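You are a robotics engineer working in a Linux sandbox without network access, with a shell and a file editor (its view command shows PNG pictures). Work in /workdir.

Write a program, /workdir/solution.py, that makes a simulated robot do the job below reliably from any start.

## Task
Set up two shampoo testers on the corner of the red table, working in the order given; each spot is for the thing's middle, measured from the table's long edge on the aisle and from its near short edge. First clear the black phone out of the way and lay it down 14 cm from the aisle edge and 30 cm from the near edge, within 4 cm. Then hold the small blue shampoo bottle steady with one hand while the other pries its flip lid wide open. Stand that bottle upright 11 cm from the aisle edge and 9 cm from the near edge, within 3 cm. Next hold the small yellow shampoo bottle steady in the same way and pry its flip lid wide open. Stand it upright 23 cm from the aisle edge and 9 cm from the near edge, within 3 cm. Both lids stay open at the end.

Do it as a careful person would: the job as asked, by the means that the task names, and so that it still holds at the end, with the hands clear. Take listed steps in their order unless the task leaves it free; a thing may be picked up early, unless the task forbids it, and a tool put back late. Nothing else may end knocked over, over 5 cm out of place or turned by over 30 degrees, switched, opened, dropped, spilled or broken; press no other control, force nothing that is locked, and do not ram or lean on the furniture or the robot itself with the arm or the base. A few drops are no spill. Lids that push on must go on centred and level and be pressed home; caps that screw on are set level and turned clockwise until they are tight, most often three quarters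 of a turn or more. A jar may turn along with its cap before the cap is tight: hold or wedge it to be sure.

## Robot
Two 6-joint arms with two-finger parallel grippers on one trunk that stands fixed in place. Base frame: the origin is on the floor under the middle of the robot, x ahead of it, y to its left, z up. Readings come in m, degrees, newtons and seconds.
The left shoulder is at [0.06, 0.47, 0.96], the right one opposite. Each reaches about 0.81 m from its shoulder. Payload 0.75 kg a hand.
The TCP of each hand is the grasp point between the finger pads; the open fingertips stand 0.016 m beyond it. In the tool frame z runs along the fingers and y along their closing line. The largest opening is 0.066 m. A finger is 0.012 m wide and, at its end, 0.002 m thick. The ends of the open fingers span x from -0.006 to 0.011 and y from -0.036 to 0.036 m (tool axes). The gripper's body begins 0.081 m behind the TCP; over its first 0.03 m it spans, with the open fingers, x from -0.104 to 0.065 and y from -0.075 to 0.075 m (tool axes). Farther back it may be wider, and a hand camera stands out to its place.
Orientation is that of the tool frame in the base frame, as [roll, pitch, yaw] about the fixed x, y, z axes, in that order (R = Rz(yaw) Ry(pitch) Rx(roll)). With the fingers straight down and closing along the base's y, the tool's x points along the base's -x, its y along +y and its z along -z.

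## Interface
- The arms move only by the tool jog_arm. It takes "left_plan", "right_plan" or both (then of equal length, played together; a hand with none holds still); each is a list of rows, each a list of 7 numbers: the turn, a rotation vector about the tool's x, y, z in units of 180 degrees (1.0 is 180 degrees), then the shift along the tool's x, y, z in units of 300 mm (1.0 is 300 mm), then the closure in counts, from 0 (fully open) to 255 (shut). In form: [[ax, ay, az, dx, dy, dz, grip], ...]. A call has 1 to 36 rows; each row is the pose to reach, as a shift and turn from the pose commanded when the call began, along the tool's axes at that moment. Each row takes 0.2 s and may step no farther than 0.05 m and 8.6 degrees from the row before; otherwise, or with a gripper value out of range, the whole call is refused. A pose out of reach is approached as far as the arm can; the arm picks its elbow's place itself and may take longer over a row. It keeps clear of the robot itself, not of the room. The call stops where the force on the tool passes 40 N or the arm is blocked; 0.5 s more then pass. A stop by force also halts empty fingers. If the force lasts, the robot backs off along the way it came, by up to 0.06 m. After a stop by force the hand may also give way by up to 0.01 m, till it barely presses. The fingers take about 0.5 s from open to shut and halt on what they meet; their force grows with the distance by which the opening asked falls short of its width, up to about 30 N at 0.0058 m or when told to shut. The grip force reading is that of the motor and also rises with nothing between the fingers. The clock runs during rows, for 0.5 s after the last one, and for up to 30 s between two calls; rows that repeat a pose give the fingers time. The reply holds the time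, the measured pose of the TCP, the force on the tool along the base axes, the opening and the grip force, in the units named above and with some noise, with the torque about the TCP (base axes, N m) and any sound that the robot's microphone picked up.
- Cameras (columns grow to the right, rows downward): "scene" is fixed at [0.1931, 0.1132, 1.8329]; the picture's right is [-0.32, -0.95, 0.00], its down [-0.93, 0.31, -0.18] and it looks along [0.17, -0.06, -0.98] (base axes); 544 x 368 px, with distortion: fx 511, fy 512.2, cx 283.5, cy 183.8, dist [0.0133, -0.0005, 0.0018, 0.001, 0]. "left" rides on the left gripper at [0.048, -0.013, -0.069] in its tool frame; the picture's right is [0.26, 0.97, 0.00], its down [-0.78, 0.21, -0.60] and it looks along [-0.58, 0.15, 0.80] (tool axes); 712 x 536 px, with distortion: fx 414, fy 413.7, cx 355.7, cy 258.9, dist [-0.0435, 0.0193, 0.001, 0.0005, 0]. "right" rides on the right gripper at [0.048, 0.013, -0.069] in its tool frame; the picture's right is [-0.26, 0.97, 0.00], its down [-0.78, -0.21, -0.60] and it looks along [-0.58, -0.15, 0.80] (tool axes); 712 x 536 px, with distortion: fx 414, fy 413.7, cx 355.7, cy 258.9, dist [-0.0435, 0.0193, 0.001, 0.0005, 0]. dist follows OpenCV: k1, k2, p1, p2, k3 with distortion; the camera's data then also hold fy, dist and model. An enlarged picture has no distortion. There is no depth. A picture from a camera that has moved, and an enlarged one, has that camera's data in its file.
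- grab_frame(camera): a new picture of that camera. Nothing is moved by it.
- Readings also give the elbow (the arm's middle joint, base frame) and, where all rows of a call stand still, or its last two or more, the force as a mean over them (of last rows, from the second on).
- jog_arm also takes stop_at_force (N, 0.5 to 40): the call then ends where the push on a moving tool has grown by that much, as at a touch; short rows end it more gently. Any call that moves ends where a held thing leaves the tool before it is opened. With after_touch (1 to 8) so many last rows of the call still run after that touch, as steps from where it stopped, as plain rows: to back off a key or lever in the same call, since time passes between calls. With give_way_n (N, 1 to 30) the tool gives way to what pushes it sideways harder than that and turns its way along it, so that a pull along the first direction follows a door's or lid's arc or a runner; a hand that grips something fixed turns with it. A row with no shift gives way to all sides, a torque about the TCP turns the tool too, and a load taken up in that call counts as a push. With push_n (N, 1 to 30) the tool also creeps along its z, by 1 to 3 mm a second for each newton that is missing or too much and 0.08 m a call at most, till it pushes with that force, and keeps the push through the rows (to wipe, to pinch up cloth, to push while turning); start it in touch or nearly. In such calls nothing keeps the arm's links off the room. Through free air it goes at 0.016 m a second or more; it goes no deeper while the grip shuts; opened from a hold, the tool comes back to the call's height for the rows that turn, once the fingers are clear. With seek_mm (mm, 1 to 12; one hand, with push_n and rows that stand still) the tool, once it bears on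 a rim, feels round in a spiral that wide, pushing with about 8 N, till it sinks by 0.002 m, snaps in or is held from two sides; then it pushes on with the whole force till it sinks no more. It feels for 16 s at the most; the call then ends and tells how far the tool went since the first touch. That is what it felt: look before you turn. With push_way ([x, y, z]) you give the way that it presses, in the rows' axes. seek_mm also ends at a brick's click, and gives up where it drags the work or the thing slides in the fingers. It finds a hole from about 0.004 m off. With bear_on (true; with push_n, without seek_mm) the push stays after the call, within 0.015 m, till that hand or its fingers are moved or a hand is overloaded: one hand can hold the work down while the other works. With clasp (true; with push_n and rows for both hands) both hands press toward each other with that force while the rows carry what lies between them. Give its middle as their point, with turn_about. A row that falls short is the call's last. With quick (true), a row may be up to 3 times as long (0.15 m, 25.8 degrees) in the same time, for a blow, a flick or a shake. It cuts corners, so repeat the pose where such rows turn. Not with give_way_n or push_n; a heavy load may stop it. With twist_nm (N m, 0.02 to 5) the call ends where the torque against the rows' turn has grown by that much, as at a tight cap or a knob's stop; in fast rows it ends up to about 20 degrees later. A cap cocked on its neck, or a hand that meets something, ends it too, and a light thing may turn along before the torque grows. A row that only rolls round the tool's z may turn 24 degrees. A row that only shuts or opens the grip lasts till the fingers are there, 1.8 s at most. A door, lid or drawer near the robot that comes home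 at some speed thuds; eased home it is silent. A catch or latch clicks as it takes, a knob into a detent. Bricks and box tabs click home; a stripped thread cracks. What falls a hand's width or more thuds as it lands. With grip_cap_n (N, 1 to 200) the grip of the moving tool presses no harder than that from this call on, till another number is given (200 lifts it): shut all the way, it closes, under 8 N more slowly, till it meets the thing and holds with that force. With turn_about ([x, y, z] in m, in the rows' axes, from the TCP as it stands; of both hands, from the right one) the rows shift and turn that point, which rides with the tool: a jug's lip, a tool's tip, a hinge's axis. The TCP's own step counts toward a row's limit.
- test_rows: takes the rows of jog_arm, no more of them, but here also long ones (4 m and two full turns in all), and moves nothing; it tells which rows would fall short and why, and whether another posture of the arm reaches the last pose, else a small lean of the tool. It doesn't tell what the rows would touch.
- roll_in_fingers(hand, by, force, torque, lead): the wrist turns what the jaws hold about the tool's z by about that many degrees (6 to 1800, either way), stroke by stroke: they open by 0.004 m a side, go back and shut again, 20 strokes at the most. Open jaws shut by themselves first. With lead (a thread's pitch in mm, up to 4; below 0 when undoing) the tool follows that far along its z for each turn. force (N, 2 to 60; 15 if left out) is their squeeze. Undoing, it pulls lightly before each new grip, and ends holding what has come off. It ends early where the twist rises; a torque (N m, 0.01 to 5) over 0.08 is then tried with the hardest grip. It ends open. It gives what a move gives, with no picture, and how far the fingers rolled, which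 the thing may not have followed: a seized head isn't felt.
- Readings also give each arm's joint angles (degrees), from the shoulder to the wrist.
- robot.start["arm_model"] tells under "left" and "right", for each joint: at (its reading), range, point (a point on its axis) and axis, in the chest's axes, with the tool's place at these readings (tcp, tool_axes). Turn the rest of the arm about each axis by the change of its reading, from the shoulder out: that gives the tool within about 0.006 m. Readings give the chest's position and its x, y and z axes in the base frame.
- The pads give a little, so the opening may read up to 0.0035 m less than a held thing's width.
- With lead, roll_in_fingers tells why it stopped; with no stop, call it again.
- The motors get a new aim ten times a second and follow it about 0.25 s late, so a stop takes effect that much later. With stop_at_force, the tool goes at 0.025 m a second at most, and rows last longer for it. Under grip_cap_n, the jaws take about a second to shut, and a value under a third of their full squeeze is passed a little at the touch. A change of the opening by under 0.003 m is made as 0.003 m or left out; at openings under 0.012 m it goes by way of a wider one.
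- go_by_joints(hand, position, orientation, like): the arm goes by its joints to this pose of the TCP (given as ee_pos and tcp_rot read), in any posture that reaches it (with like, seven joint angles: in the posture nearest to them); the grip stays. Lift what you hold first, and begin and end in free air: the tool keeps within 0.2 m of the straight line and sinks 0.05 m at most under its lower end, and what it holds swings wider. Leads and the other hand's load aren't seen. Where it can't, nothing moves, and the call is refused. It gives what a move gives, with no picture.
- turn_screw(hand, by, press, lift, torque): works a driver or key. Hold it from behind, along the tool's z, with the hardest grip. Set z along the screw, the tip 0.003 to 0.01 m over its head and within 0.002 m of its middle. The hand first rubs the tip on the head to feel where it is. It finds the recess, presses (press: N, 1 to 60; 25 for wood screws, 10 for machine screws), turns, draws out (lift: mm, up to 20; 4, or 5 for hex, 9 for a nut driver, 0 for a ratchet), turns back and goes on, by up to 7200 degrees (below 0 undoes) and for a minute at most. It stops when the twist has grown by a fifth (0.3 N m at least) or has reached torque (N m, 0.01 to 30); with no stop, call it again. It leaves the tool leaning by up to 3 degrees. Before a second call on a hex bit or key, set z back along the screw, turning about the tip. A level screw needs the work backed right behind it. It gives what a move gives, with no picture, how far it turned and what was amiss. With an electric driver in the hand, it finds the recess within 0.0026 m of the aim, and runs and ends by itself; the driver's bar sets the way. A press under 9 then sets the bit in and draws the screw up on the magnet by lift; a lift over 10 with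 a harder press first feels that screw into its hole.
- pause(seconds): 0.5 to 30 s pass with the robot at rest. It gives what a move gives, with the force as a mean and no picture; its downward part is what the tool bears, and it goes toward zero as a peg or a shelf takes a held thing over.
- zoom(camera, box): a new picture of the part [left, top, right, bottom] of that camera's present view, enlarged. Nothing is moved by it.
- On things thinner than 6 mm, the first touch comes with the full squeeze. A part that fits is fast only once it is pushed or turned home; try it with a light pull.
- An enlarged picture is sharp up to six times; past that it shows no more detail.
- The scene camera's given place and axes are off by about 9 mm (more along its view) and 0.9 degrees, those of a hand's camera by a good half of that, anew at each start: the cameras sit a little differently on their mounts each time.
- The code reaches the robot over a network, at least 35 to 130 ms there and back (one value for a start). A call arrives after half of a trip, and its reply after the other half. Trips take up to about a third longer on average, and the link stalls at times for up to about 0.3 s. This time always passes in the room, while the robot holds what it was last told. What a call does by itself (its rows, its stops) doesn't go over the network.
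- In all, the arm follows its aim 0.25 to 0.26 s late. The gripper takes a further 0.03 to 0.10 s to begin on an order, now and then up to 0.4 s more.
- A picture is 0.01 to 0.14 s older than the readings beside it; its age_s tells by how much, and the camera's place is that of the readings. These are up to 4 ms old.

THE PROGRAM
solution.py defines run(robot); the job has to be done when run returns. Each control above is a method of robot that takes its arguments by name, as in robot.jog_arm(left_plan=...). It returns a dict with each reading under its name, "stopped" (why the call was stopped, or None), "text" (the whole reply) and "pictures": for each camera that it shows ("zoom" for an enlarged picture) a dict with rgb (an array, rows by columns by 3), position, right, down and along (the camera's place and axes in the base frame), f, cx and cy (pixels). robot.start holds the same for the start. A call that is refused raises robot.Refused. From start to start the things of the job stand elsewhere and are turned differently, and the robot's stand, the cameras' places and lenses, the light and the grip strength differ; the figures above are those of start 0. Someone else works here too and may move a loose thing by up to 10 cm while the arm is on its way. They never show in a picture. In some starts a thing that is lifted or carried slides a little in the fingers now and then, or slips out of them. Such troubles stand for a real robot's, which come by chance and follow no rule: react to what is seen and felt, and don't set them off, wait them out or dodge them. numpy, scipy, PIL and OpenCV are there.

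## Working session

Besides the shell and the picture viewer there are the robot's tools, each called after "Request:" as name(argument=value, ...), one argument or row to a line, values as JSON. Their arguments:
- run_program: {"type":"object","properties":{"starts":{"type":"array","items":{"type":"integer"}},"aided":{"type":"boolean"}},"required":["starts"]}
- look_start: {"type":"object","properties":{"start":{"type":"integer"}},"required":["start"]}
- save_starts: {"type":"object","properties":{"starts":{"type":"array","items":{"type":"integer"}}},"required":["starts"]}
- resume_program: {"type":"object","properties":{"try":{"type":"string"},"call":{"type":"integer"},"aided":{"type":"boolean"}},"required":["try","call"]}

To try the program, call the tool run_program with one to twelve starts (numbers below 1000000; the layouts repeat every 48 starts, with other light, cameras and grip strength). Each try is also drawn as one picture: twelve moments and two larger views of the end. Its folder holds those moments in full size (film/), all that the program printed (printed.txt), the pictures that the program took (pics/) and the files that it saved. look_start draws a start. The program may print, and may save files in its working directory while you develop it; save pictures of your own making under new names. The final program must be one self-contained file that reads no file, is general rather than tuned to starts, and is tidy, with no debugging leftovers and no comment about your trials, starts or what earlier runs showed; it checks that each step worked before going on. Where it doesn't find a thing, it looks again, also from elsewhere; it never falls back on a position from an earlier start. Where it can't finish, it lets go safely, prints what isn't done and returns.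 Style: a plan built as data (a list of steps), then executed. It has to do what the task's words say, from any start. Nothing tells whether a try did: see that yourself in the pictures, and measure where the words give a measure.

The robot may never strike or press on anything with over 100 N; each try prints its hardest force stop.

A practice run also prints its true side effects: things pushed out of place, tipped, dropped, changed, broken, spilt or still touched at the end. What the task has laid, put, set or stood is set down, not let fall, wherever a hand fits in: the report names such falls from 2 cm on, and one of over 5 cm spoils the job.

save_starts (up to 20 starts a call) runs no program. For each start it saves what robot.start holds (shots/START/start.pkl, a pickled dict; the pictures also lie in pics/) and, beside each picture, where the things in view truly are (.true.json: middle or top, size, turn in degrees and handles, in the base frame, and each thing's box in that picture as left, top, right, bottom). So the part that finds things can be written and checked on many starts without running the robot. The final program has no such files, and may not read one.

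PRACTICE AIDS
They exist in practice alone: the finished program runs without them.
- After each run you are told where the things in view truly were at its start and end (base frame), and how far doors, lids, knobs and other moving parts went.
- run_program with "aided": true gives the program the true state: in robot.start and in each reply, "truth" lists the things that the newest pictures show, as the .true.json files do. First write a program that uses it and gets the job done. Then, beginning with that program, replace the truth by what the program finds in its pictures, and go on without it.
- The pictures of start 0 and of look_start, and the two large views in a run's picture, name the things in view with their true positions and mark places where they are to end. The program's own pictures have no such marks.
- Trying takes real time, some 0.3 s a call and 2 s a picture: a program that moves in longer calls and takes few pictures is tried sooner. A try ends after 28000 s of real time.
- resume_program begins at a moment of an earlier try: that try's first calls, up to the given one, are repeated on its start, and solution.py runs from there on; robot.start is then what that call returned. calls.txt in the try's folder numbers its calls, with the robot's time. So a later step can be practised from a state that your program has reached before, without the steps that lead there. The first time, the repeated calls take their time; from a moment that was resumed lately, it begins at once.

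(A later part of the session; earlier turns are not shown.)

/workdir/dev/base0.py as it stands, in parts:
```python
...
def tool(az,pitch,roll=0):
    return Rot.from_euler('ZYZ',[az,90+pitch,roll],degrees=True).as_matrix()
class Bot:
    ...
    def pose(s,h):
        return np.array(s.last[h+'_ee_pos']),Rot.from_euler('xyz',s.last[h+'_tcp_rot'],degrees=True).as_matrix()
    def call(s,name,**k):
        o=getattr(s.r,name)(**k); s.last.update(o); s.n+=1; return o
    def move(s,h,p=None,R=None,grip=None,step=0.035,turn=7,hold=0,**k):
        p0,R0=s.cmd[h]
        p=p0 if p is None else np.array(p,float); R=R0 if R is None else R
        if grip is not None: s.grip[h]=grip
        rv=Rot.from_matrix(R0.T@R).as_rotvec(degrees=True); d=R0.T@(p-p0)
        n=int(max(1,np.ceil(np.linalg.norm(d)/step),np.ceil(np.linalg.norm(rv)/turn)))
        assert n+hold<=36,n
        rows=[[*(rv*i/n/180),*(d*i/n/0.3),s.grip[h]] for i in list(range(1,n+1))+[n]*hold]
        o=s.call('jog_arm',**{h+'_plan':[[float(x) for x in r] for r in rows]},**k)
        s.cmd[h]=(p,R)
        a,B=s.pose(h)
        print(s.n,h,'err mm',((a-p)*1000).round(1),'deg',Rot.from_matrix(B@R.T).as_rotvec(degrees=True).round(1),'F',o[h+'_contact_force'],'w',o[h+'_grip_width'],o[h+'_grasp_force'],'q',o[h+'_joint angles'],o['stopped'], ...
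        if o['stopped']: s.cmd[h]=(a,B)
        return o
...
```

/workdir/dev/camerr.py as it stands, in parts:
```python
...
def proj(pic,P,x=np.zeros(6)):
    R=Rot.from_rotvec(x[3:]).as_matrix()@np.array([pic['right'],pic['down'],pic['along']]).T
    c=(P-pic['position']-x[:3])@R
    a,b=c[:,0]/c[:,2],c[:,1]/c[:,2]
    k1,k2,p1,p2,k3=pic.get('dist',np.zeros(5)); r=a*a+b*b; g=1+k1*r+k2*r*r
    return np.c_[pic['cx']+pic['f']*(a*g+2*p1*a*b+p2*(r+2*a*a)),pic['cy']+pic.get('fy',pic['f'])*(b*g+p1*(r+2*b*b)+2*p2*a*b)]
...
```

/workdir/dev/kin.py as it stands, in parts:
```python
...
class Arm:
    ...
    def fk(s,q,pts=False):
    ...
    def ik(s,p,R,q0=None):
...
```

```bash
cd /workdir; cat > dev/camerr2.py <<'E'
import sys; sys.path.insert(0,'dev')
from camerr import *
def rrect(a,b,r,n=8):
    P=[]
    for k,(sx,sy) in enumerate([(1,1),(-1,1),(-1,-1),(1,-1)]):
        for t in np.linspace(0,np.pi/2,n)+k*np.pi/2: P.append([sx*(a-r)+r*np.cos(t),sy*(b-r)+r*np.sin(t)])
    return np.array(P)
def model(t,T,g):
    if t['name']=='black phone':
        o=rrect(.037,.077,g[0]); c=np.r_[np.c_[o,np.full(len(o),-.0045)],np.c_[o,np.full(len(o),.0045)]]
        return Rot.from_euler('z',t['yaw'],degrees=True).apply(c)+t['centre']
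    if 'flip lid' in t['name']:
        a=np.linspace(0,2*np.pi,40); k=0 if 'blue' in t['name'] else 2
        o=np.c_[g[1+k]*np.cos(a),g[2+k]*np.sin(a)]
        c=np.r_[np.c_[o,np.full(len(o),-.005)],np.c_[o,np.full(len(o),.005)],[[g[5],-g[6],.002],[-g[5],-g[6],.002]]]
        b=[b for b in T if b['name']=='shampoo bottle' and abs(b['centre'][0]-t['centre'][0])<.005 and abs(b['centre'][1]-t['centre'][1])<.005][0]
        return Rot.from_euler('z',b['yaw'],degrees=True).apply(c)+t['centre']
g=[0.01,.022,.016,.021,.016,.009,.02]
for s in range(0,30):
    d=pickle.load(open(f'shots/{s}/start.pkl','rb'))
    for c in ['scene','left','right']:
        A=json.load(open(f'shots/{s}/pics/000_{c}.true.json'))['things']
        T=[t for t in A if 'box' in t and (t['name']=='black phone' or 'flip lid' in t['name'])]
        pic=d['pictures'][c]
        for t in T:
            u=proj(pic,model(t,A,g)); e=np.r_[u.min(0),u.max(0)]-t['box']
            print(s,c,t['name'][:6],t['box'],e,end=' | ')
        print()
E
python3 dev/camerr2.py
```

```text
0 scene black  [284, 126, 336, 200] [-5.  -9.3 -3.2 -8.5] | 0 scene blue s [216, 186, 240, 206] [-5.9 -9.1 -5.1 -7.4] | 0 scene yellow [195, 118, 218, 136] [ -6.  -10.5  -5.9  -8. ] | 
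0 left black  [-13, -19, 41, 88] [-130.8  -89.5    4.6   17.5] | 0 left blue s [-7, 16, 107, 102] [ -3.2 -21.4   1.  -10.5] | 
0 right black  [390, 87, 527, 245] [-2.3  0.7  0.5 -0.8] | 
1 scene black  [223, 156, 259, 228] [-3.8  5.5 -3.4  5.5] | 1 scene blue s [276, 231, 298, 255] [-3.3  5.7 -2.7  5.7] | 1 scene yellow [201, 274, 223, 299] [-5.7  7.  -4.7  5.7] | 
1 left black  [-13, -20, 143, 117] [-64.7 -74.3  -7.8  -7.6] | 1 left blue s [109, 84, 192, 147] [-14.8 -14.1  -9.3  -5.2] | 1 left yellow [147, 273, 188, 316] [-30.4  -3.6 -16.8   1.6] | 
1 right black  [335, 67, 512, 179] [ -5.2 -20.7   1.1 -11.6] | 1 right blue s [724, 122, 725, 138] [  7.8 -61.7 136.8   9.2] | 
2 scene black  [222, 196, 279, 256] [2.9 4.2 4.5 5.4] | 2 scene blue s [296, 153, 315, 170] [4.7 3.5 4.1 5. ] | 2 scene yellow [325, 178, 344, 194] [4.5 5.  5.2 6.1] | 
2 left black  [-13, 94, 76, 128] [ 16.2  24.6  35.9 133.7] | 2 left blue s [159, 305, 225, 345] [ 4.9 17.3  5.4 19.1] | 2 left yellow [193, 364, 241, 400] [ 1.3 17.4  1.3 19.2] | 
2 right black  [310, 194, 414, 316] [-5.6 -9.7 -7.9 -8.4] | 2 right yellow [609, 379, 619, 397] [-12.2 -21.4  31.1  -1.9] | 
3 scene black  [189, 239, 265, 309] [-1.1  6.  -1.3  6.1] | 3 scene blue s [297, 198, 320, 218] [-0.2  5.5 -1.3  6.9] | 3 scene yellow [304, 278, 325, 302] [-2.1  6.5 -1.1  7.3] | 
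3 left black  [58, 27, 168, 176] [15.3 21.  10.  34.5] | 3 left blue s [67, -21, 169, 17] [ -0.3 -44.9   6.7  17.2] | 3 left yellow [252, 191, 309, 250] [4.7 6.  4.9 8.3] | 
3 right black  [399, 123, 487, 261] [-5.6 -1.5 -7.5 -1.4] | 3 right blue s [593, -20, 719, 71] [-15.  -12.1 -19.4   0.6] | 
4 scene black  [245, 194, 284, 250] [ 3.8 -2.2  3.4 -1.8] | 4 scene blue s [328, 169, 345, 184] [ 3.1 -2.6  4.  -2. ] | 4 scene yellow [318, 230, 334, 247] [ 3.6 -2.2  4.6 -2.2] | 
4 left black  [6, -20, 129, 146] [18.3  8.  12.2 13.2] | 4 left blue s [124, -21, 213, 10] [  2.8 -43.6   8.2  15.1] | 4 left yellow [193, 199, 240, 245] [-1.   7.3  8.7  9.7] | 
4 right black  [358, 77, 470, 235] [-7.4  1.6 -2.9  3.6] | 4 right blue s [690, -20, 725, 44] [-12.8 -62.8  98.   -8. ] | 
5 scene black  [212, 200, 282, 267] [0.3 2.7 1.1 2.6] | 5 scene blue s [294, 221, 316, 242] [1.6 1.6 0.8 2.2] | 5 scene yellow [247, 274, 267, 298] [-0.6  2.2  0.1  1.3] | 
5 left black  [-13, -19, 43, 63] [ -68.9 -213.8   21.9  -11.1] | 5 left yellow [-13, 89, 52, 159] [ 1.2 -9.  21.6 -9.6] | 
5 right black  [442, 10, 536, 196] [ -3.9 -26.4  -1.  -20.6] | 
6 scene black  [246, 205, 297, 235] [ 0.4 -9.4 -0.1 -9.7] | 6 scene blue s [279, 147, 295, 160] [  0.1 -10.2  -1.2  -9.8] | 6 scene yellow [328, 196, 344, 209] [ -0.8 -12.   -1.3 -10.8] | 
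6 left black  [-13, -20, 156, 146] [ 0.6  6.9 30.1 27.6] | 6 left blue s [13, -20, 121, 5] [ 29.7 -46.1  43.2  38.8] | 6 left yellow [180, 275, 240, 327] [15.1 14.  13.2 12.7] | 
6 right black  [387, 109, 515, 213] [ 1.3 13.5 27.6 13.6] | 6 right blue s [649, 38, 725, 110] [ 2.2 18.9 28.1 22.6] | 6 right yellow [695, 274, 726, 307] [-1.5 13.  29.2 21.2] | 
7 scene black  [259, 187, 303, 244] [2.4 2.5 2.6 3. ] | 7 scene blue s [272, 130, 288, 145] [3.4 2.  2.8 2.5] | 7 scene yellow [336, 166, 351, 182] [4.6 3.1 5.5 3.2] | 
7 left black  [8, 84, 193, 170] [-18.5  -9.2 -12.   -3. ] | 7 left blue s [100, 62, 198, 138] [-25.5 -19.7 -17.7  -8.3] | 7 left yellow [190, 324, 237, 366] [-17.6   1.6 -11.6   4.8] | 
7 right black  [336, 127, 499, 254] [ -8.    1.5 -10.6  -1.8] | 7 right blue s [598, 71, 706, 129] [-19.6  16.7 -23.   38.1] | 
8 scene black  [220, 199, 280, 273] [-1.2 -6.4 -1.3 -6.9] | 8 scene blue s [292, 236, 316, 258] [-0.9 -8.6 -1.7 -7.8] | 8 scene yellow [254, 287, 279, 309] [-1.2 -8.7 -1.7 -7.8] | 
8 left black  [18, -21, 216, 97] [ -2.3 -24.  -10.7  35.8] | 8 left blue s [193, 124, 267, 179] [-20.8  20.4 -19.4  24.3] | 8 left yellow [208, 245, 244, 284] [-32.4  27.1 -15.7  29.7] | 
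8 right black  [307, 59, 484, 175] [ 9.9  6.1 11.7  2.4] | 8 right yellow [587, 315, 601, 335] [ 23.3 -22.9  74.6   7.5] | 
9 scene black  [255, 186, 303, 244] [ 4.5 -2.4  4.3 -2.8] | 9 scene blue s [290, 150, 307, 165] [ 5.2 -3.3  4.2 -2.6] | 9 scene yellow [338, 201, 354, 217] [ 4.7 -3.1  5.4 -2.5] | 
9 left black  [-13, -20, 89, 64] [ 39.9 -10.7  42.7 105.7] | 9 left blue s [-13, 82, 83, 153] [32.7  8.9 39.4 15.4] | 9 left yellow [90, 329, 126, 371] [ 8.4 -5.9 23.2 -1.5] | 
9 right black  [412, 118, 491, 246] [ 26.7 -12.7  24.4  -6.5] | 9 right yellow [575, 364, 591, 388] [ 41.6 -24.1  72.3 -10.5] | 
10 scene black  [188, 157, 263, 199] [-0.   0.5 -0.1  0.1] | 10 scene blue s [273, 206, 297, 229] [ 0.3  0.2 -1.2  0. ] | 10 scene yellow [199, 283, 223, 304] [-0.8 -2.6 -0.8 -1.1] | 
10 left black  [62, -11, 225, 143] [-18.3 -24.7 -16.  -14.7] | 10 left blue s [216, 129, 290, 187] [ -8.4 -26.9  -6.1 -20.9] | 10 left yellow [187, 330, 234, 369] [  2.7 -19.1   3.3 -19.6] | 
10 right black  [390, 38, 545, 213] [-10.4   7.5 -13.7   4.4] | 
11 scene black  [254, 179, 299, 233] [-0.2  3.9 -0.3  5.1] | 11 scene blue s [294, 140, 311, 154] [-0.2  3.2 -0.6  3.8] | 11 scene yellow [318, 187, 334, 201] [-0.8  4.9 -0.8  5.6] | 
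11 left black  [106, 58, 218, 201] [-2.5 -0.6 -4.8  0.1] | 11 left blue s [179, 40, 257, 104] [1.1 1.9 1.5 6.8] | 11 left yellow [230, 232, 283, 275] [-3.4  3.7 -2.1  2.6] | 
11 right black  [399, 90, 528, 245] [6.  4.  3.2 2.5] | 11 right blue s [688, -6, 725, 67] [  4.7  -1.2 103.1  26.9] | 
12 scene black  [236, 194, 276, 248] [-5.5 -4.1 -4.6 -3.6] | 12 scene blue s [284, 163, 301, 177] [-3.  -5.1 -3.5 -4.2] | 12 scene yellow [309, 187, 324, 203] [-4.2 -3.6 -3.7 -4.1] | 
12 left black  [-7, 40, 140, 179] [ -4.2 -19.9  -0.3 -13.3] | 12 left blue s [79, 143, 151, 184] [ -2.  -17.6   4.1   0.3] | 12 left yellow [165, 255, 195, 294] [-18.2 -22.2   4.7 -10.6] | 
12 right black  [323, 92, 459, 239] [ -1.6  34.3 -10.8  30.7] | 
13 scene black  [241, 211, 301, 292] [ 0.9 -7.6  0.8 -9.5] | 13 scene blue s [271, 131, 292, 155] [-0.4 -7.8 -0.5 -7.9] | 13 scene yellow [329, 155, 350, 177] [ 0.1 -7.8  0.8 -8.5] | 
13 left black  [31, -21, 205, 124] [-16.4  17.2 -18.6  20.7] | 13 left blue s [223, 132, 291, 189] [-26.5   6.2 -18.   10.3] | 13 left yellow [199, 258, 250, 301] [-8.3 11.8 -7.2 13.4] | 
13 right black  [306, 68, 448, 234] [ 11.8 -25.3  22.  -20.9] | 13 right blue s [643, 103, 726, 153] [ 24.4 -10.7  53.2  17.4] | 
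14 scene black  [289, 190, 333, 244] [ 0.4 -4.8 -0.2 -5.5] | 14 scene blue s [298, 137, 314, 151] [-0.7 -4.6 -1.3 -4.2] | 14 scene yellow [338, 175, 354, 189] [-1.3 -6.6 -1.8 -5.7] | 
14 left black  [166, 114, 238, 247] [-16.3  -7.9  -8.1  -4.6] | 14 left blue s [172, 98, 247, 158] [-18.9 -11.  -15.1  -6. ] | 14 left yellow [212, 280, 263, 317] [-3.6 -7.4 -0.8 -6.5] | 
14 right black  [523, 229, 558, 291] [ -5.4 -72.   44.8  -3. ] | 
15 scene black  [248, 187, 299, 218] [-0.6  0.9 -1.6  0.6] | 15 scene blue s [315, 153, 331, 166] [-1.2  1.5 -1.4  2.1] | 15 scene yellow [314, 178, 329, 190] [-2.   0.8 -1.6  2.2] | 
15 left black  [17, -4, 210, 134] [-12.   28.  -11.8  22.9] | 15 left blue s [232, 153, 301, 210] [-32.1  13.9 -17.2  21.7] | 15 left yellow [203, 218, 251, 267] [-39.3  22.3 -17.   26.3] | 
15 right black  [337, 26, 518, 139] [13.  -0.6 16.1  2.9] | 15 right yellow [661, 133, 726, 188] [31.6 -3.9 66.5  9.8] | 
16 scene black  [238, 199, 274, 252] [-0.2 -6.9  1.  -6.9] | 16 scene blue s [287, 158, 303, 172] [ 0.5 -7.   0.6 -6.6] | 16 scene yellow [304, 190, 319, 205] [ 1.3 -7.   1.  -7. ] | 
16 left black  [38, 28, 179, 123] [-18.3 -14.4  -1.8  59.5] | 16 left blue s [173, 50, 269, 131] [ -5.9 -14.8  -1.7  -7.6] | 16 left yellow [206, 228, 275, 277] [  3.5 -12.4   3.9  -8. ] | 
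16 right black  [351, 112, 476, 266] [  3.1 -12.8   3.6 -14. ] | 16 right blue s [670, 63, 725, 135] [ -0.4 -20.2  66.1  -3.3] | 
17 scene black  [258, 185, 292, 242] [4.5 0.2 4.6 0.4] | 17 scene blue s [302, 129, 318, 145] [5.5 0.3 5.3 0. ] | 17 scene yellow [334, 160, 350, 175] [6.4 0.6 6.5 0.9] | 
17 left black  [-13, 3, 115, 153] [-85.6 -38.7  -4.2 -34.5] | 17 left blue s [83, 113, 177, 169] [ -6.4 -34.2   0.  -10.2] | 17 left yellow [139, 280, 183, 327] [-33.7 -24.1  -7.5 -19.8] | 
17 right black  [321, 109, 470, 256] [-7.9 -0.4 -6.3 -3.6] | 
18 scene black  [203, 248, 279, 309] [ -2.7 -12.   -1.9 -12. ] | 18 scene blue s [300, 215, 323, 236] [ -0.7 -14.   -1.8 -13.1] | 18 scene yellow [275, 314, 298, 336] [ -1.  -14.5  -2.2 -13.5] | 
18 left black  [22, -5, 161, 173] [32.7 34.1 23.7 20.9] | 18 left yellow [178, 229, 221, 270] [-1.9 10.7 18.9 15.6] | 
18 right black  [408, 119, 524, 267] [  6.3 -12.5   7.  -11.8] | 18 right blue s [601, -1, 717, 91] [  3.5 -20.1  11.1 -10. ] | 
19 scene black  [214, 130, 289, 193] [-0.8 -1.  -0.7 -1.1] | 19 scene blue s [255, 216, 275, 240] [ 0.2 -2.3  1.2 -1.6] | 19 scene yellow [160, 198, 180, 221] [-0.5 -0.7  0.9 -0.6] | 
19 left black  [-12, -20, 156, 103] [ -57.1 -175.9   10.6  -21. ] | 19 left blue s [131, -21, 183, -14] [ -35.5 -153.1   42.5  -24. ] | 19 left yellow [125, 245, 184, 292] [ -0.1 -17.9  11.7 -13.7] | 
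19 right black  [375, 2, 558, 161] [ -6.   32.6 -18.8  30.7] | 
20 scene black  [278, 160, 327, 227] [2.3 1.  2.2 3.1] | 20 scene blue s [339, 221, 363, 243] [3.3 1.6 3.  2.4] | 20 scene yellow [307, 262, 331, 283] [2.9 2.5 3.7 3.4] | 
20 left black  [-13, -20, 88, 50] [ -82.6 -142.9   48.1   31.8] | 20 left yellow [119, 258, 155, 299] [ 4.2 18.7 25.6 20.3] | 
20 right black  [344, -18, 532, 138] [20.1  5.8 24.7  2.1] | 20 right yellow [701, 288, 726, 309] [18.3 -2.6 73.1 24.7] | 
21 scene black  [227, 186, 290, 222] [6.5 3.1 6.8 3.5] | 21 scene blue s [287, 131, 304, 150] [6.2 3.4 7.3 3.1] | 21 scene yellow [342, 161, 362, 178] [7.6 3.7 7.  4.2] | 
21 left black  [-13, -20, 148, 145] [-26.3 -49.2   4.7 -12.3] | 21 left blue s [80, 169, 152, 201] [  5.2 -19.7  11.7   6.2] | 21 left yellow [134, 315, 178, 355] [ -0.3 -14.3   3.7 -10.7] | 
21 right black  [341, 96, 497, 228] [  7.3 -41.5  23.  -25.6] | 
22 scene black  [251, 183, 279, 230] [-6.8 -7.1 -6.3 -6.7] | 22 scene blue s [278, 149, 293, 161] [-5.8 -7.6 -6.5 -6.4] | 22 scene yellow [325, 212, 339, 227] [-6.3 -6.2 -5.6 -6.1] | 
22 left black  [104, -4, 241, 155] [-14.7 -32.2 -11.7   8.5] | 22 left blue s [205, 108, 292, 177] [-11.7 -29.4  -4.4 -18. ] | 22 left yellow [208, 384, 250, 424] [  2.9 -16.3   6.6 -15.7] | 
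22 right black  [394, 26, 512, 202] [ -8.3 -15.9 -13.6 -11.9] | 22 right blue s [671, 55, 725, 128] [-14.1 -32.9  54.4 -13.2] | 22 right yellow [634, 363, 671, 401] [ -7.5 -19.7  10.7 -14. ] | 
23 scene black  [212, 140, 276, 214] [2.8 5.1 3.4 6.5] | 23 scene blue s [204, 206, 226, 229] [2.9 6.5 3.7 6.7] | 23 scene yellow [214, 262, 238, 283] [ 2.7  8.9  2.7 10.5] | 
23 left black  [0, 51, 182, 140] [ 23.4 -16.7  15.6  12.8] | 23 left yellow [197, 331, 240, 371] [-4.7 -7.3 -2.3 -8.1] | 
23 right black  [331, 87, 496, 192] [-1.4 10.7  1.   7.6] | 23 right blue s [513, 306, 577, 346] [-4.1 18.6 -0.3 20.3] | 
24 scene black  [226, 152, 264, 226] [-3.5  3.3 -3.1  2.7] | 24 scene blue s [285, 221, 309, 243] [-1.6  2.5 -2.6  3.1] | 24 scene yellow [242, 274, 263, 297] [-3.6  4.8 -2.3  4.3] | 
24 left black  [14, -21, 175, 132] [ 5.9 -7.1  1.5 20.1] | 24 left blue s [205, 181, 225, 212] [-48.1  -8.3   0.8  12.1] | 24 left yellow [157, 282, 198, 322] [-3.8  9.4  0.3 10.9] | 
24 right black  [315, 91, 469, 240] [ 32.2 -33.4  35.  -24.2] | 24 right yellow [594, 345, 635, 388] [ 26.6 -15.1  41.  -11.9] | 
25 scene black  [222, 155, 269, 228] [ -9.6 -15.6  -2.4 -13.9] | 25 scene blue s [264, 249, 284, 274] [ -9.4 -14.4  -8.3 -14.6] | 25 scene yellow [190, 266, 209, 289] [-11.8 -15.6  -9.7 -15. ] | 
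25 left black  [-13, -20, 84, 62] [ -56.6 -104.4   50.4   18.6] | 25 left blue s [70, -20, 159, 51] [36.8 17.2 31.7 20.2] | 
25 right black  [314, 35, 500, 157] [-4.6  8.1 -7.6 11.5] | 
26 scene black  [283, 73, 352, 135] [ 1.  -9.2  1.5 -7.8] | 26 scene blue s [221, 166, 243, 184] [ 1.  -8.   2.2 -7.3] | 26 scene yellow [231, 70, 250, 91] [-0.6 -8.1  0.8 -8.4] | 
26 left black  [-13, 9, 143, 146] [-72.8 -13.9 -33.2  -0.7] | 
26 right black  [382, 102, 530, 242] [-15.   27.1 -15.2  25.1] | 
27 scene black  [213, 144, 287, 184] [-3.9 -2.  -4.   0.5] | 27 scene blue s [247, 211, 267, 236] [-5.5 -0.7 -4.8 -0. ] | 27 scene yellow [177, 238, 200, 260] [-7.2 -2.9 -7.3 -2. ] | 
27 left black  [-13, -19, -6, 112] [-149.4 -138.1    7.9   -3.3] | 27 left blue s [-13, 41, 73, 122] [-34.2 -14.1  -2.3  -4.5] | 
27 right black  [325, 78, 411, 232] [2.5 5.4 2.6 5.2] | 
28 scene black  [270, 207, 324, 259] [-9.2  2.2 -9.3  2.3] | 28 scene blue s [342, 189, 358, 205] [-9.2  1.6 -9.5  1. ] | 28 scene yellow [324, 233, 338, 250] [-10.4   1.5  -9.5   1.9] | 
28 left black  [-13, -20, 84, 103] [-13.4 -91.7  22.1  21.6] | 28 left yellow [12, 45, 110, 132] [13.6 14.2  9.6 10.7] | 
28 right black  [420, 60, 509, 221] [ 1.6  7.5  3.2 10.1] | 28 right blue s [599, -20, 721, 65] [ 15.8 -28.   23.8  -4.1] | 28 right yellow [662, 179, 726, 224] [13.   5.2 30.1 22.9] | 
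29 scene black  [244, 265, 312, 299] [ 8.6 -7.1  8.1 -6.7] | 29 scene blue s [266, 188, 288, 207] [ 9.7 -7.9  8.7 -6.9] | 29 scene yellow [326, 211, 347, 230] [10.2 -8.2  9.1 -7.2] | 
29 left black  [-13, 37, 155, 159] [-32.9 -24.6  -1.3  23. ] | 29 left yellow [194, 158, 220, 207] [-56.9 -24.4   0.5  -7.9] | 
29 right black  [391, 72, 561, 169] [ -9.5  16.2 -14.3  18. ] | 
```

```bash
cd /workdir; cat dev/base0.py > solution.py; cat >> solution.py <<'E'
def run(robot):
    b=Bot(robot); log=[]
    rng=np.random.default_rng(1)
    def rec(h,tag):
        log.append(dict(h=h,tag=tag,cmd=b.cmd[h],meas=b.pose(h),q=b.last[h+'_joint angles'],F=b.last[h+'_contact_force'],T=b.last[h+'_torque'],t=b.last['clock']))
    for h,p,R in(('right',[0.36,-0.06,1.02],tool(30,20)),('left',[0.36,0.15,1.05],tool(-60,30)),('right',[0.42,-0.1,0.9],tool(0,90))):
        o=b.call('go_by_joints',hand=h,position=p,orientation=list(Rot.from_matrix(R).as_euler('xyz',degrees=True)))
        b.cmd[h]=(np.array(p),R); rec(h,'go')
        for k in range(3):
            b.call('pause',seconds=2); rec(h,'pause')
        for ax in (2,0,1):
            for sg in (1,-1):
                for k in range(7):
                    d=np.zeros(3); d[ax]=sg*0.005
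                    b.move(h,b.cmd[h][0]+d); rec(h,f'{ax}{sg}')
        for k in range(12):
            b.move(h,np.array(p)+rng.uniform(-.03,.03,3),Rot.from_rotvec(rng.uniform(-8,8,3),degrees=True).as_matrix()@R,hold=2); rec(h,'rand')
        b.call('pause',seconds=10); rec(h,'pause')
        b.move(h,np.array(p)+[0,0.15 if h=='left' else -0.1,0.05]); rec(h,'away')
    pickle.dump((log,robot.start['arm_model']),open('log.pkl','wb'))
E
sed -i "s/^        print(s.n,h,'err mm'/        if 0: print(s.n,h,'err mm'/" solution.py
```

```text
(no output)
```

Request:
run_program(
  starts=[1],
)

```text
start 1: the program ran to its end; ended at 226 s after 180 calls; force stops 0; side effects: none; picture: runs/006_start1/film.png
truly, at the start (base frame, m): black phone middle [0.366, 0.017, 0.754], turned -29.0 degrees; red table front corner top [0.53, 0.06, 0.75], turned -90.0 degrees; shampoo bottle middle [0.35, 0.179, 0.84], turned -90.0 degrees; blue shampoo flip lid middle [0.35, 0.179, 0.935], turned to -0.0 degrees (shut 0.0, open 150.0); shampoo bottle middle [0.501, 0.174, 0.835], turned 31.0 degrees; yellow shampoo flip lid middle [0.501, 0.174, 0.925], turned to -0.0 degrees (shut 0.0, open 150.0); black phone volume key middle [0.349, 0.064, 0.754], slid to -0.0 (shut 0.0, open 0.001); black phone side key middle [0.412, 0.021, 0.754], slid to -0.0 (shut 0.0, open 0.001); snack pouch middle [0.42, 0.352, 0.783], turned -90.0 degrees; small snack pouch middle [0.471, 0.349, 0.76], turned -90.0 degrees; snack pouch middle [0.386, 0.522, 0.786], turned -89.0 degrees; small snack pouch middle [0.471, 0.519, 0.765], turned -90.0 degrees
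truly, at the end (base frame, m): black phone middle [0.366, 0.017, 0.754], turned -29.0 degrees; red table front corner top [0.53, 0.06, 0.75], turned -90.0 degrees; shampoo bottle middle [0.35, 0.179, 0.84], turned -90.0 degrees; blue shampoo flip lid middle [0.35, 0.179, 0.935], turned to -0.0 degrees (shut 0.0, open 150.0); shampoo bottle middle [0.501, 0.174, 0.835], turned 31.0 degrees; yellow shampoo flip lid middle [0.501, 0.174, 0.925], turned to -0.0 degrees (shut 0.0, open 150.0); black phone side key middle [0.412, 0.021, 0.754], slid to -0.0 (shut 0.0, open 0.001); snack pouch middle [0.42, 0.352, 0.783], turned -90.0 degrees; black phone volume key middle [0.349, 0.064, 0.754], slid to -0.0 (shut 0.0, open 0.001); small snack pouch middle [0.471, 0.349, 0.76], turned -90.0 degrees; snack pouch middle [0.386, 0.522, 0.786], turned -89.0 degrees; small snack pouch middle [0.471, 0.519, 0.765], turned -90.0 degrees; controller key middle [0.76, 0.046, 0.792], slid to -0.0 (shut 0.0, open 0.002); controller small key middle [0.748, 0.062, 0.791], slid to -0.0 (shut 0.0, open 0.002); hand controller middle [0.759, 0.019, 0.77], turned -96.0 degrees
truly, parts that move: blue shampoo flip lid turns from 0 (shut) to 150 (open) degrees: -0 at the start, -0 to -0 on the way, -0 at the end; yellow shampoo flip lid turns from 0 (shut) to 150 (open) degrees: -0 at the start, -0 to -0 on the way, -0 at the end; black phone volume key slides from 0 (shut) to 1 (open) mm: -0 at the start, -0 to -0 on the way, -0 at the end; black phone side key slides from 0 (shut) to 1 (open) mm: -0 at the start, -0 to -0 on the way, -0 at the end; controller small key slides from 0 (shut) to 2 (open) mm: -0 at the start, -0 to -0 on the way, -0 at the end; controller key slides from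 0 (shut) to 2 (open) mm: -0 at the start, -0 to -0 on the way, -0 at the end; controller thumb stick turns from -20 (shut) to 20 (open) degrees: 0 at the start, 0 to 0 on the way, 0 at the end
```

```bash
cd /workdir; cat > dev/sysid.py <<'E'
import sys; sys.path.insert(0,'dev')
from kin import *
np.set_printoptions(precision=2,suppress=True,linewidth=200)
log,m=pickle.load(open(sys.argv[1],'rb'))
A={h:Arm(m[h]) for h in m}
prev=None
for i,l in enumerate(log[:int(sys.argv[3])]):
    a=A[l['h']]; q=np.radians(l['q'])
    qm,e=a.ik(*l['meas'],q); qc,e=a.ik(*l['cmd'],q)
    k=a.idx
    if i>=int(sys.argv[2]): print(l['h'][0],l['tag'].ljust(5),'e',((l['meas'][0]-l['cmd'][0])*1000).round(1),'eq',np.degrees(qm-qc)[k],'dq',np.degrees(qm-prev)[k] if prev is not None else '', 'fk',np.abs(np.degrees(qm-q)).max().round(2),np.round(l['F']))
    prev=qm
E
python3 dev/sysid.py runs/006_start1/log.pkl 0 60
```

```text
r go    e [  1.6   1.2 -18.4] eq [-0.02  2.21 -0.1   0.23  0.25  0.2 ] dq  fk 0.07 [ 7. 15. -4.]
r pause e [  0.6   1.2 -18.5] eq [-0.01  2.04  0.08  0.12 -0.02  0.15] dq [ 0.01 -0.16  0.18 -0.1  -0.27 -0.05] fk 0.09 [ 6. 14. -3.]
r pause e [  0.4   0.8 -18.5] eq [-0.05  1.94  0.23 -0.05 -0.12  0.26] dq [-0.04 -0.1   0.14 -0.17 -0.1   0.12] fk 0.09 [ 5. 12. -4.]
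r pause e [  0.2   0.6 -18.2] eq [-0.03  1.87  0.26  0.02 -0.11  0.19] dq [ 0.02 -0.08  0.04  0.07  0.01 -0.07] fk 0.09 [ 4. 11. -3.]
r 21    e [ -0.3  -0.1 -23.3] eq [-0.01  2.22  0.67 -0.39 -0.06  0.55] dq [ 0.02 -0.17 -0.02  0.93 -0.14 -1.26] fk 0.13 [ 1.  3. -9.]
r 21    e [ -0.6  -0.9 -24.6] eq [-0.03  2.15  0.9  -0.33 -0.12  0.47] dq [-0.02 -0.57 -0.2   1.4  -0.23 -1.72] fk 0.13 [ -1.  -1. -10.]
r 21    e [ -0.4  -0.4 -24.5] eq [-0.03  2.18  0.83 -0.26 -0.13  0.39] dq [ 0.   -0.46 -0.53  1.43 -0.16 -1.73] fk 0.1 [ -2.  -0. -10.]
r 21    e [ -0.5  -0.7 -24.7] eq [ 0.05  2.17  0.88 -0.12  0.09  0.44] dq [ 0.08 -0.49 -0.41  1.51  0.1  -1.61] fk 0.14 [  1.  -0. -10.]
r 21    e [ -0.6  -0.4 -25.3] eq [-0.    2.16  1.02 -0.47 -0.11  0.71] dq [-0.05 -0.47 -0.34  1.03 -0.3  -1.4 ] fk 0.14 [ -1.   0. -10.]
r 21    e [ -0.3   0.4 -25.5] eq [ 0.01  2.27  0.9  -0.46 -0.1   0.66] dq [ 0.01 -0.33 -0.62  1.41 -0.07 -1.73] fk 0.15 [ -0.   0. -10.]
r 21    e [ -0.5  -0.6 -24.5] eq [ 0.02  2.    1.04 -0.19 -0.02  0.4 ] dq [ 0.01 -0.71 -0.37  1.66  0.02 -1.94] fk 0.04 [-1.  1. -9.]
r 2-1   e [ -0.1   0.4 -17.8] eq [-0.01  1.57  0.48  0.35 -0.13 -0.13] dq [-0.03  0.01 -0.05 -0.86 -0.05  1.16] fk 0.15 [ 1.  5. -4.]
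r 2-1   e [  0.1   1.2 -10.7] eq [-0.03  1.06  0.15  0.07 -0.22  0.14] dq [-0.02 -0.06  0.18 -1.67 -0.01  1.95] fk 0.17 [ 3. 11.  1.]
r 2-1   e [-0.4  1.1 -6.8] eq [ 0.01  0.65  0.06  0.25 -0.26 -0.05] dq [ 0.04  0.05  0.39 -1.21  0.06  1.48] fk 0.08 [4. 8. 2.]
r 2-1   e [-0.7  1.1 -2. ] eq [ 0.03  0.18 -0.08  0.37 -0.32 -0.14] dq [ 0.02  0.    0.33 -1.25  0.07  1.58] fk 0.15 [2. 4. 6.]
r 2-1   e [-1.2  0.9  0.1] eq [-0.03 -0.17  0.06  0.03 -0.61  0.11] dq [-0.06  0.14  0.6  -1.7  -0.14  1.9 ] fk 0.12 [1. 2. 7.]
r 2-1   e [-0.6  1.4 -1.3] eq [-0.06  0.1  -0.07  0.01 -0.56  0.2 ] dq [-0.02  0.78  0.31 -1.36  0.22  1.72] fk 0.07 [2. 2. 6.]
r 2-1   e [-0.5  1.2 -2.1] eq [-0.03  0.22  0.03 -0.37 -0.36  0.68] dq [ 0.03  0.63  0.53 -1.71  0.39  2.1 ] fk 0.12 [1. 3. 6.]
r 01    e [-0.3 -1.6 -4.2] eq [-0.15  0.09  0.54 -0.48 -0.25  0.58] dq [-0.88  0.2   0.05 -0.54 -0.53 -0.06] fk 0.12 [-4. -4.  4.]
r 01    e [-1.5 -2.4 -8.2] eq [-0.04  0.26  0.85 -0.22 -0.2   0.65] dq [-0.64  0.51 -0.16 -0.17 -0.6   0.1 ] fk 0.11 [ -8. -12.   1.]
r 01    e [-2.1 -3.9 -7.9] eq [-0.05 -0.04  1.18 -0.3  -0.19  0.66] dq [-0.76  0.06 -0.15 -0.5  -0.62  0.03] fk 0.13 [ -9. -13.   1.]
r 01    e [-2.  -2.4 -7.7] eq [ 0.02  0.15  0.87 -0.09 -0.18  0.61] dq [-0.66  0.55 -0.81 -0.2  -0.63 -0.03] fk 0.09 [ -9. -13.  -0.]
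r 01    e [-1.1 -3.1 -7.1] eq [-0.11  0.09  0.82  0.07 -0.21  0.29] dq [-0.85  0.3  -0.56 -0.24 -0.66 -0.3 ] fk 0.22 [-10. -13.   1.]
r 01    e [-1.3 -2.4 -7.2] eq [-0.09  0.15  0.76 -0.02 -0.29  0.43] dq [-0.69  0.44 -0.59 -0.47 -0.7   0.15] fk 0.14 [ -9. -13.   1.]
r 01    e [-2.3 -2.1 -6.7] eq [ 0.07  0.06  0.76  0.26 -0.17  0.21] dq [-0.54  0.3  -0.53 -0.1  -0.5  -0.22] fk 0.08 [ -9. -13.   1.]
r 0-1   e [ 1.9 -1.4 -6.4] eq [-0.5   0.43  0.18  0.02 -0.77  0.  ] dq [ 0.13 -0.02 -0.04  0.14  0.02 -0.21] fk 0.2 [-2. -8.  0.]
r 0-1   e [ 2.2  1.4 -6.2] eq [-0.36  0.85 -0.24 -0.45 -0.58  0.43] dq [ 0.86  0.05  0.11 -0.08  0.81  0.42] fk 0.23 [4. 4. 2.]
r 0-1   e [ 3.   1.4 -9.8] eq [-0.48  1.26 -0.2  -0.68 -0.66  0.41] dq [ 0.6   0.04  0.55  0.17  0.55 -0.03] fk 0.19 [ 5.  8. -0.]
r 0-1   e [  3.    1.8 -12.5] eq [-0.44  1.58 -0.26 -0.46 -0.63  0.38] dq [ 0.76 -0.04  0.45  0.62  0.66 -0.05] fk 0.13 [ 6. 10. -1.]
r 0-1   e [  2.3   1.9 -16.1] eq [-0.35  1.9  -0.08 -0.59 -0.56  0.53] dq [ 0.83 -0.03  0.65  0.29  0.71  0.12] fk 0.24 [ 8. 13. -3.]
r 0-1   e [  3.    2.5 -18. ] eq [-0.39  2.25 -0.27 -0.42 -0.55  0.32] dq [ 0.71  0.01  0.28  0.6   0.65 -0.24] fk 0.08 [ 9. 14. -4.]
r 0-1   e [  2.5   3.  -19.3] eq [-0.31  2.42 -0.27 -0.41 -0.5   0.42] dq [ 0.84 -0.16  0.45  0.44  0.7   0.07] fk 0.03 [ 9. 15. -4.]
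r 11    e [ -0.2  -1.  -19.7] eq [-0.19  1.65  0.73 -0.32 -0.46  0.51] dq [ 0.45 -0.02 -0.03  0.75  0.25 -0.49] fk 0.2 [-0. -7. -6.]
r 11    e [ -0.5  -1.9 -13.5] eq [-0.16  0.89  0.79 -0.25 -0.37  0.47] dq [ 0.35 -0.01 -0.98  0.72  0.3  -0.63] fk 0.07 [ -3. -11.  -3.]
r 11    e [-0.6 -3.7 -8.7] eq [-0.23  0.15  1.02 -0.24 -0.4   0.49] dq [ 0.24  0.01 -0.82  0.67  0.17 -0.58] fk 0.09 [ -4. -14.  -0.]
r 11    e [-0.3 -2.9 -8.1] eq [-0.26  0.19  0.89 -0.36 -0.5   0.61] dq [ 0.27  0.8  -1.2   0.53  0.1  -0.49] fk 0.1 [ -4. -15.   0.]
r 11    e [-1.2 -3.3 -7.8] eq [-0.11  0.08  0.98 -0.12 -0.28  0.42] dq [ 0.45  0.64 -0.98  0.9   0.41 -0.8 ] fk 0.16 [ -4. -14.   0.]
r 11    e [-0.4 -3.1 -7.6] eq [-0.21  0.13  0.86 -0.09 -0.39  0.36] dq [ 0.18  0.8  -1.21  0.69  0.09 -0.69] fk 0.1 [ -4. -16.  -1.]
r 11    e [-0.3 -2.9 -6.3] eq [-0.24 -0.    0.76  0.16 -0.53 -0.06] dq [ 0.25  0.63 -1.21  0.9   0.05 -1.05] fk 0.05 [ -5. -16.  -0.]
r 1-1   e [-0.4  2.4 -6. ] eq [ 0.04  0.75 -0.27  0.32 -0.35 -0.14] dq [ 0.    0.    0.08 -0.5  -0.01  0.56] fk 0.06 [2. 7. 3.]
r 1-1   e [ -1.    2.5 -13.3] eq [ 0.19  1.48 -0.1   0.31 -0.09 -0.04] dq [-0.14 -0.03  1.26 -0.66  0.06  0.72] fk 0.09 [ 4. 12.  0.]
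r 1-1   e [  0.6   3.7 -17.9] eq [ 0.07  2.25 -0.36  0.09 -0.09  0.04] dq [-0.41  0.02  0.81 -0.88 -0.19  0.7 ] fk 0.09 [ 6. 15. -3.]
r 1-1   e [ -0.1   3.9 -19.4] eq [ 0.17  2.38 -0.32  0.22 -0.06  0.02] dq [-0.2  -0.62  1.11 -0.52 -0.17  0.58] fk 0.09 [ 6. 18. -4.]
r 1-1   e [  0.4   4.6 -19.3] eq [ 0.19  2.55 -0.54  0.38  0.03 -0.11] dq [-0.29 -0.58  0.82 -0.49 -0.11  0.46] fk 0.12 [ 6. 18. -4.]
r 1-1   e [  0.1   4.  -19.2] eq [ 0.17  2.44 -0.29 -0.07  0.02  0.29] dq [-0.33 -0.86  1.3  -1.11 -0.22  1.  ] fk 0.2 [ 5. 18. -4.]
r 1-1   e [  0.    3.8 -18.7] eq [ 0.21  2.38 -0.34  0.35  0.06 -0.05] dq [-0.29 -0.81  0.97 -0.23 -0.18  0.24] fk 0.18 [ 6. 16. -4.]
r rand  e [-0.7 -3.6 -6.7] eq [-0.2  -0.07  0.81  0.32 -0.62 -0.27] dq [  1.69   5.45  -0.47 -13.77   6.61  19.69] fk 0.21 [ -5. -14.   3.]
r rand  e [ -1.3  -0.7 -24.2] eq [ 0.11  2.14  0.68  0.34  0.08 -0.12] dq [ -5.42  -5.81  -4.1   34.33 -11.1  -46.12] fk 0.05 [-2. -1. -9.]
r rand  e [ 1.7 -0.  -1.4] eq [-0.25  0.19 -0.22  0.28 -0.31 -0.01] dq [  7.48   3.51   3.52 -26.07  13.31  31.68] fk 0.07 [2. 3. 6.]
r rand  e [  2.2   4.5 -15.9] eq [ 0.04  2.39 -0.65  0.53  0.09 -0.46] dq [ -5.43 -10.26   5.33   6.24 -16.8  -13.58] fk 0.19 [ 6. 16. -4.]
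r rand  e [-2.1 -1.4 -8.7] eq [-0.    0.29  0.69 -0.02 -0.44  0.1 ] dq [ -3.92   7.7   -5.55 -17.03   0.51  12.52] fk 0.05 [ -7. -12.   2.]
r rand  e [  2.2   2.7 -17.6] eq [-0.15  2.28 -0.29 -0.12 -0.21  0.31] dq [-0.79 -6.86  8.46 -3.16 -3.06 13.31] fk 0.09 [ 7. 16. -4.]
r rand  e [-0.6 -3.1 -7.6] eq [-0.25  0.14  1.03 -0.87 -0.49  0.99] dq [  8.     0.85  -5.07  30.43   6.15 -33.81] fk 0.11 [ -4. -14.  -1.]
r rand  e [ -1.    3.5 -15.8] eq [ 0.43  1.9  -0.03  0.16  0.4   0.23] dq [ -5.25  -0.11   0.23 -12.95  -2.65  14.06] fk 0.1 [ 4. 13.  0.]
r rand  e [-1.4  0.3 -2.3] eq [0.22 0.14 0.08 0.39 0.04 0.24] dq [  6.41   3.61   0.21 -12.6    9.79  16.26] fk 0.11 [2. 2. 7.]
r rand  e [ -0.5   2.8 -16.4] eq [ 0.26  1.97  0.12 -0.17  0.2   0.26] dq [ -3.02  -6.94   2.4   21.59  -6.64 -14.59] fk 0.06 [ 5. 16. -3.]
r rand  e [-1.2 -2.4 -4.2] eq [ 0.05 -0.04  0.6   0.23  0.06  0.05] dq [ 0.38  0.04  0.21  1.75  3.6  -1.18] fk 0.15 [-1. -7.  2.]
r rand  e [-0.9 -3.4 -7.2] eq [-0.1  -0.02  0.89  0.25 -0.36  0.01] dq [  3.26   6.54  -1.66 -20.3    7.88  16.67] fk 0.08 [ -3. -12.   2.]
r pause e [-0.9 -2.1 -5.9] eq [-0.01  0.09  0.61  0.28 -0.22 -0.07] dq [ 0.09  0.11 -0.29  0.02  0.14 -0.07] fk 0.17 [-2. -6.  2.]
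r away  e [  1.7   5.2 -12.5] eq [ 0.31  2.14 -0.37  0.15  0.33  0.22] dq [-11.99 -17.3   14.44  -8.72 -10.37   2.56] fk 0.15 [ 6. 13. -2.]
```

```bash
cd /workdir; cat > dev/sysid2.py <<'E'
import sys; sys.path.insert(0,'dev')
from kin import *
np.set_printoptions(precision=2,suppress=True,linewidth=200)
log,m=pickle.load(open(sys.argv[1],'rb'))
A={h:Arm(m[h]) for h in m}
for seg in (log[:60],log[60:120],log[120:]):
    E=[];Q=[];W=[]
    for l in seg:
        a=A[l['h']]; q=np.radians(l['q'])
        qm,e=a.ik(*l['meas'],q); qc,e=a.ik(*l['cmd'],q)
        k=a.idx; E.append(np.degrees(qm-qc)[k]); Q.append(np.degrees(qm)[k])
        p,R=a.fk(qm); J=[]
        for j in k:
            d=qm.copy(); d[j]+=1e-5; p2,R2=a.fk(d); J.append(np.r_[(p2-p),Rot.from_matrix(R2@R.T).as_rotvec()]/1e-5)
        W.append(np.array(J)@np.r_[l['F'],l['T']])
    E=np.array(E);Q=np.array(Q);W=np.array(W);D=np.diff(Q,axis=0)
    print(seg[0]['h'],Q[0])
    for j in range(6):
        up=D[:,j]>0.4; dn=D[:,j]<-0.4; e=E[1:,j]
        c=np.polyfit(E[:,j],W[:,j],1)
        print(j,'up %.2f+-%.2f dn %.2f+-%.2f'%(e[up].mean(),e[up].std(),e[dn].mean(),e[dn].std()),'k Nm/rad %.0f zero %.2f'%(np.degrees(c[0]),-c[1]/c[0]),'tau up %.2f dn %.2f'%(W[1:,j][up].mean(),W[1:,j][dn].mean()), 'res %.2f'%np.std(W[:,j]-np.polyval(c,E[:,j])))
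E
python3 dev/sysid2.py runs/006_start1/log.pkl
```

```text
right [  66.46    8.65  116.37 -102.15   35.13  119.37]
0 up -0.25+-0.17 dn 0.05+-0.17 k Nm/rad 207 zero -0.11 tau up -0.36 dn 0.44 res 1.29
1 up 0.13+-0.10 dn 2.24+-0.16 k Nm/rad 129 zero 0.82 tau up -1.56 dn 3.49 res 1.02
2 up -0.24+-0.20 dn 0.85+-0.10 k Nm/rad 312 zero 0.30 tau up -2.77 dn 3.52 res 1.16
3 up -0.21+-0.30 dn 0.11+-0.24 k Nm/rad -29 zero 0.06 tau up 0.46 dn -0.28 res 0.71
4 up -0.42+-0.22 dn -0.05+-0.23 k Nm/rad -81 zero -0.38 tau up -0.00 dn 0.13 res 0.90
5 up 0.10+-0.21 dn 0.38+-0.32 k Nm/rad -4 zero 0.53 tau up 0.07 dn -0.07 res 0.09
left [ 38.37 -10.26 124.51  64.51  21.08 -74.21]
0 up -0.17+-0.17 dn 0.14+-0.22 k Nm/rad 34 zero 0.09 tau up -0.66 dn 0.52 res 0.97
1 up -0.14+-0.21 dn 1.73+-0.26 k Nm/rad 90 zero 0.40 tau up -0.54 dn 1.80 res 1.02
2 up -0.03+-0.33 dn 0.86+-0.17 k Nm/rad 325 zero 0.34 tau up -2.68 dn 3.47 res 1.24
3 up -0.35+-0.35 dn 0.10+-0.53 k Nm/rad -20 zero -0.34 tau up 0.06 dn -0.35 res 0.37
4 up 0.01+-0.28 dn 0.40+-0.29 k Nm/rad -18 zero -0.02 tau up 0.19 dn -0.05 res 1.10
5 up -0.26+-0.51 dn 0.23+-0.38 k Nm/rad -3 zero 0.00 tau up 0.04 dn -0.06 res 0.06
right [45.99 36.16 68.15 -0.32 76.64 46.03]
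0 up -0.14+-0.11 dn 0.16+-0.12 k Nm/rad 76 zero -0.03 tau up -0.38 dn 0.32 res 0.35
1 up 0.14+-0.15 dn 2.87+-0.19 k Nm/rad -67 zero 1.88 tau up 2.63 dn -1.18 res 2.11
2 up -0.07+-0.51 dn 1.10+-0.30 k Nm/rad 420 zero 0.47 tau up -6.20 dn 6.84 res 3.72
3 up -0.13+-0.09 dn 0.16+-0.10 k Nm/rad 13 zero 0.06 tau up -0.03 dn 0.10 res 0.16
4 up -0.29+-0.20 dn 0.13+-0.28 k Nm/rad -482 zero -0.08 tau up 3.79 dn -4.04 res 3.37
5 up -0.21+-0.14 dn 0.20+-0.10 k Nm/rad 7 zero 0.05 tau up -0.03 dn 0.03 res 0.03
```

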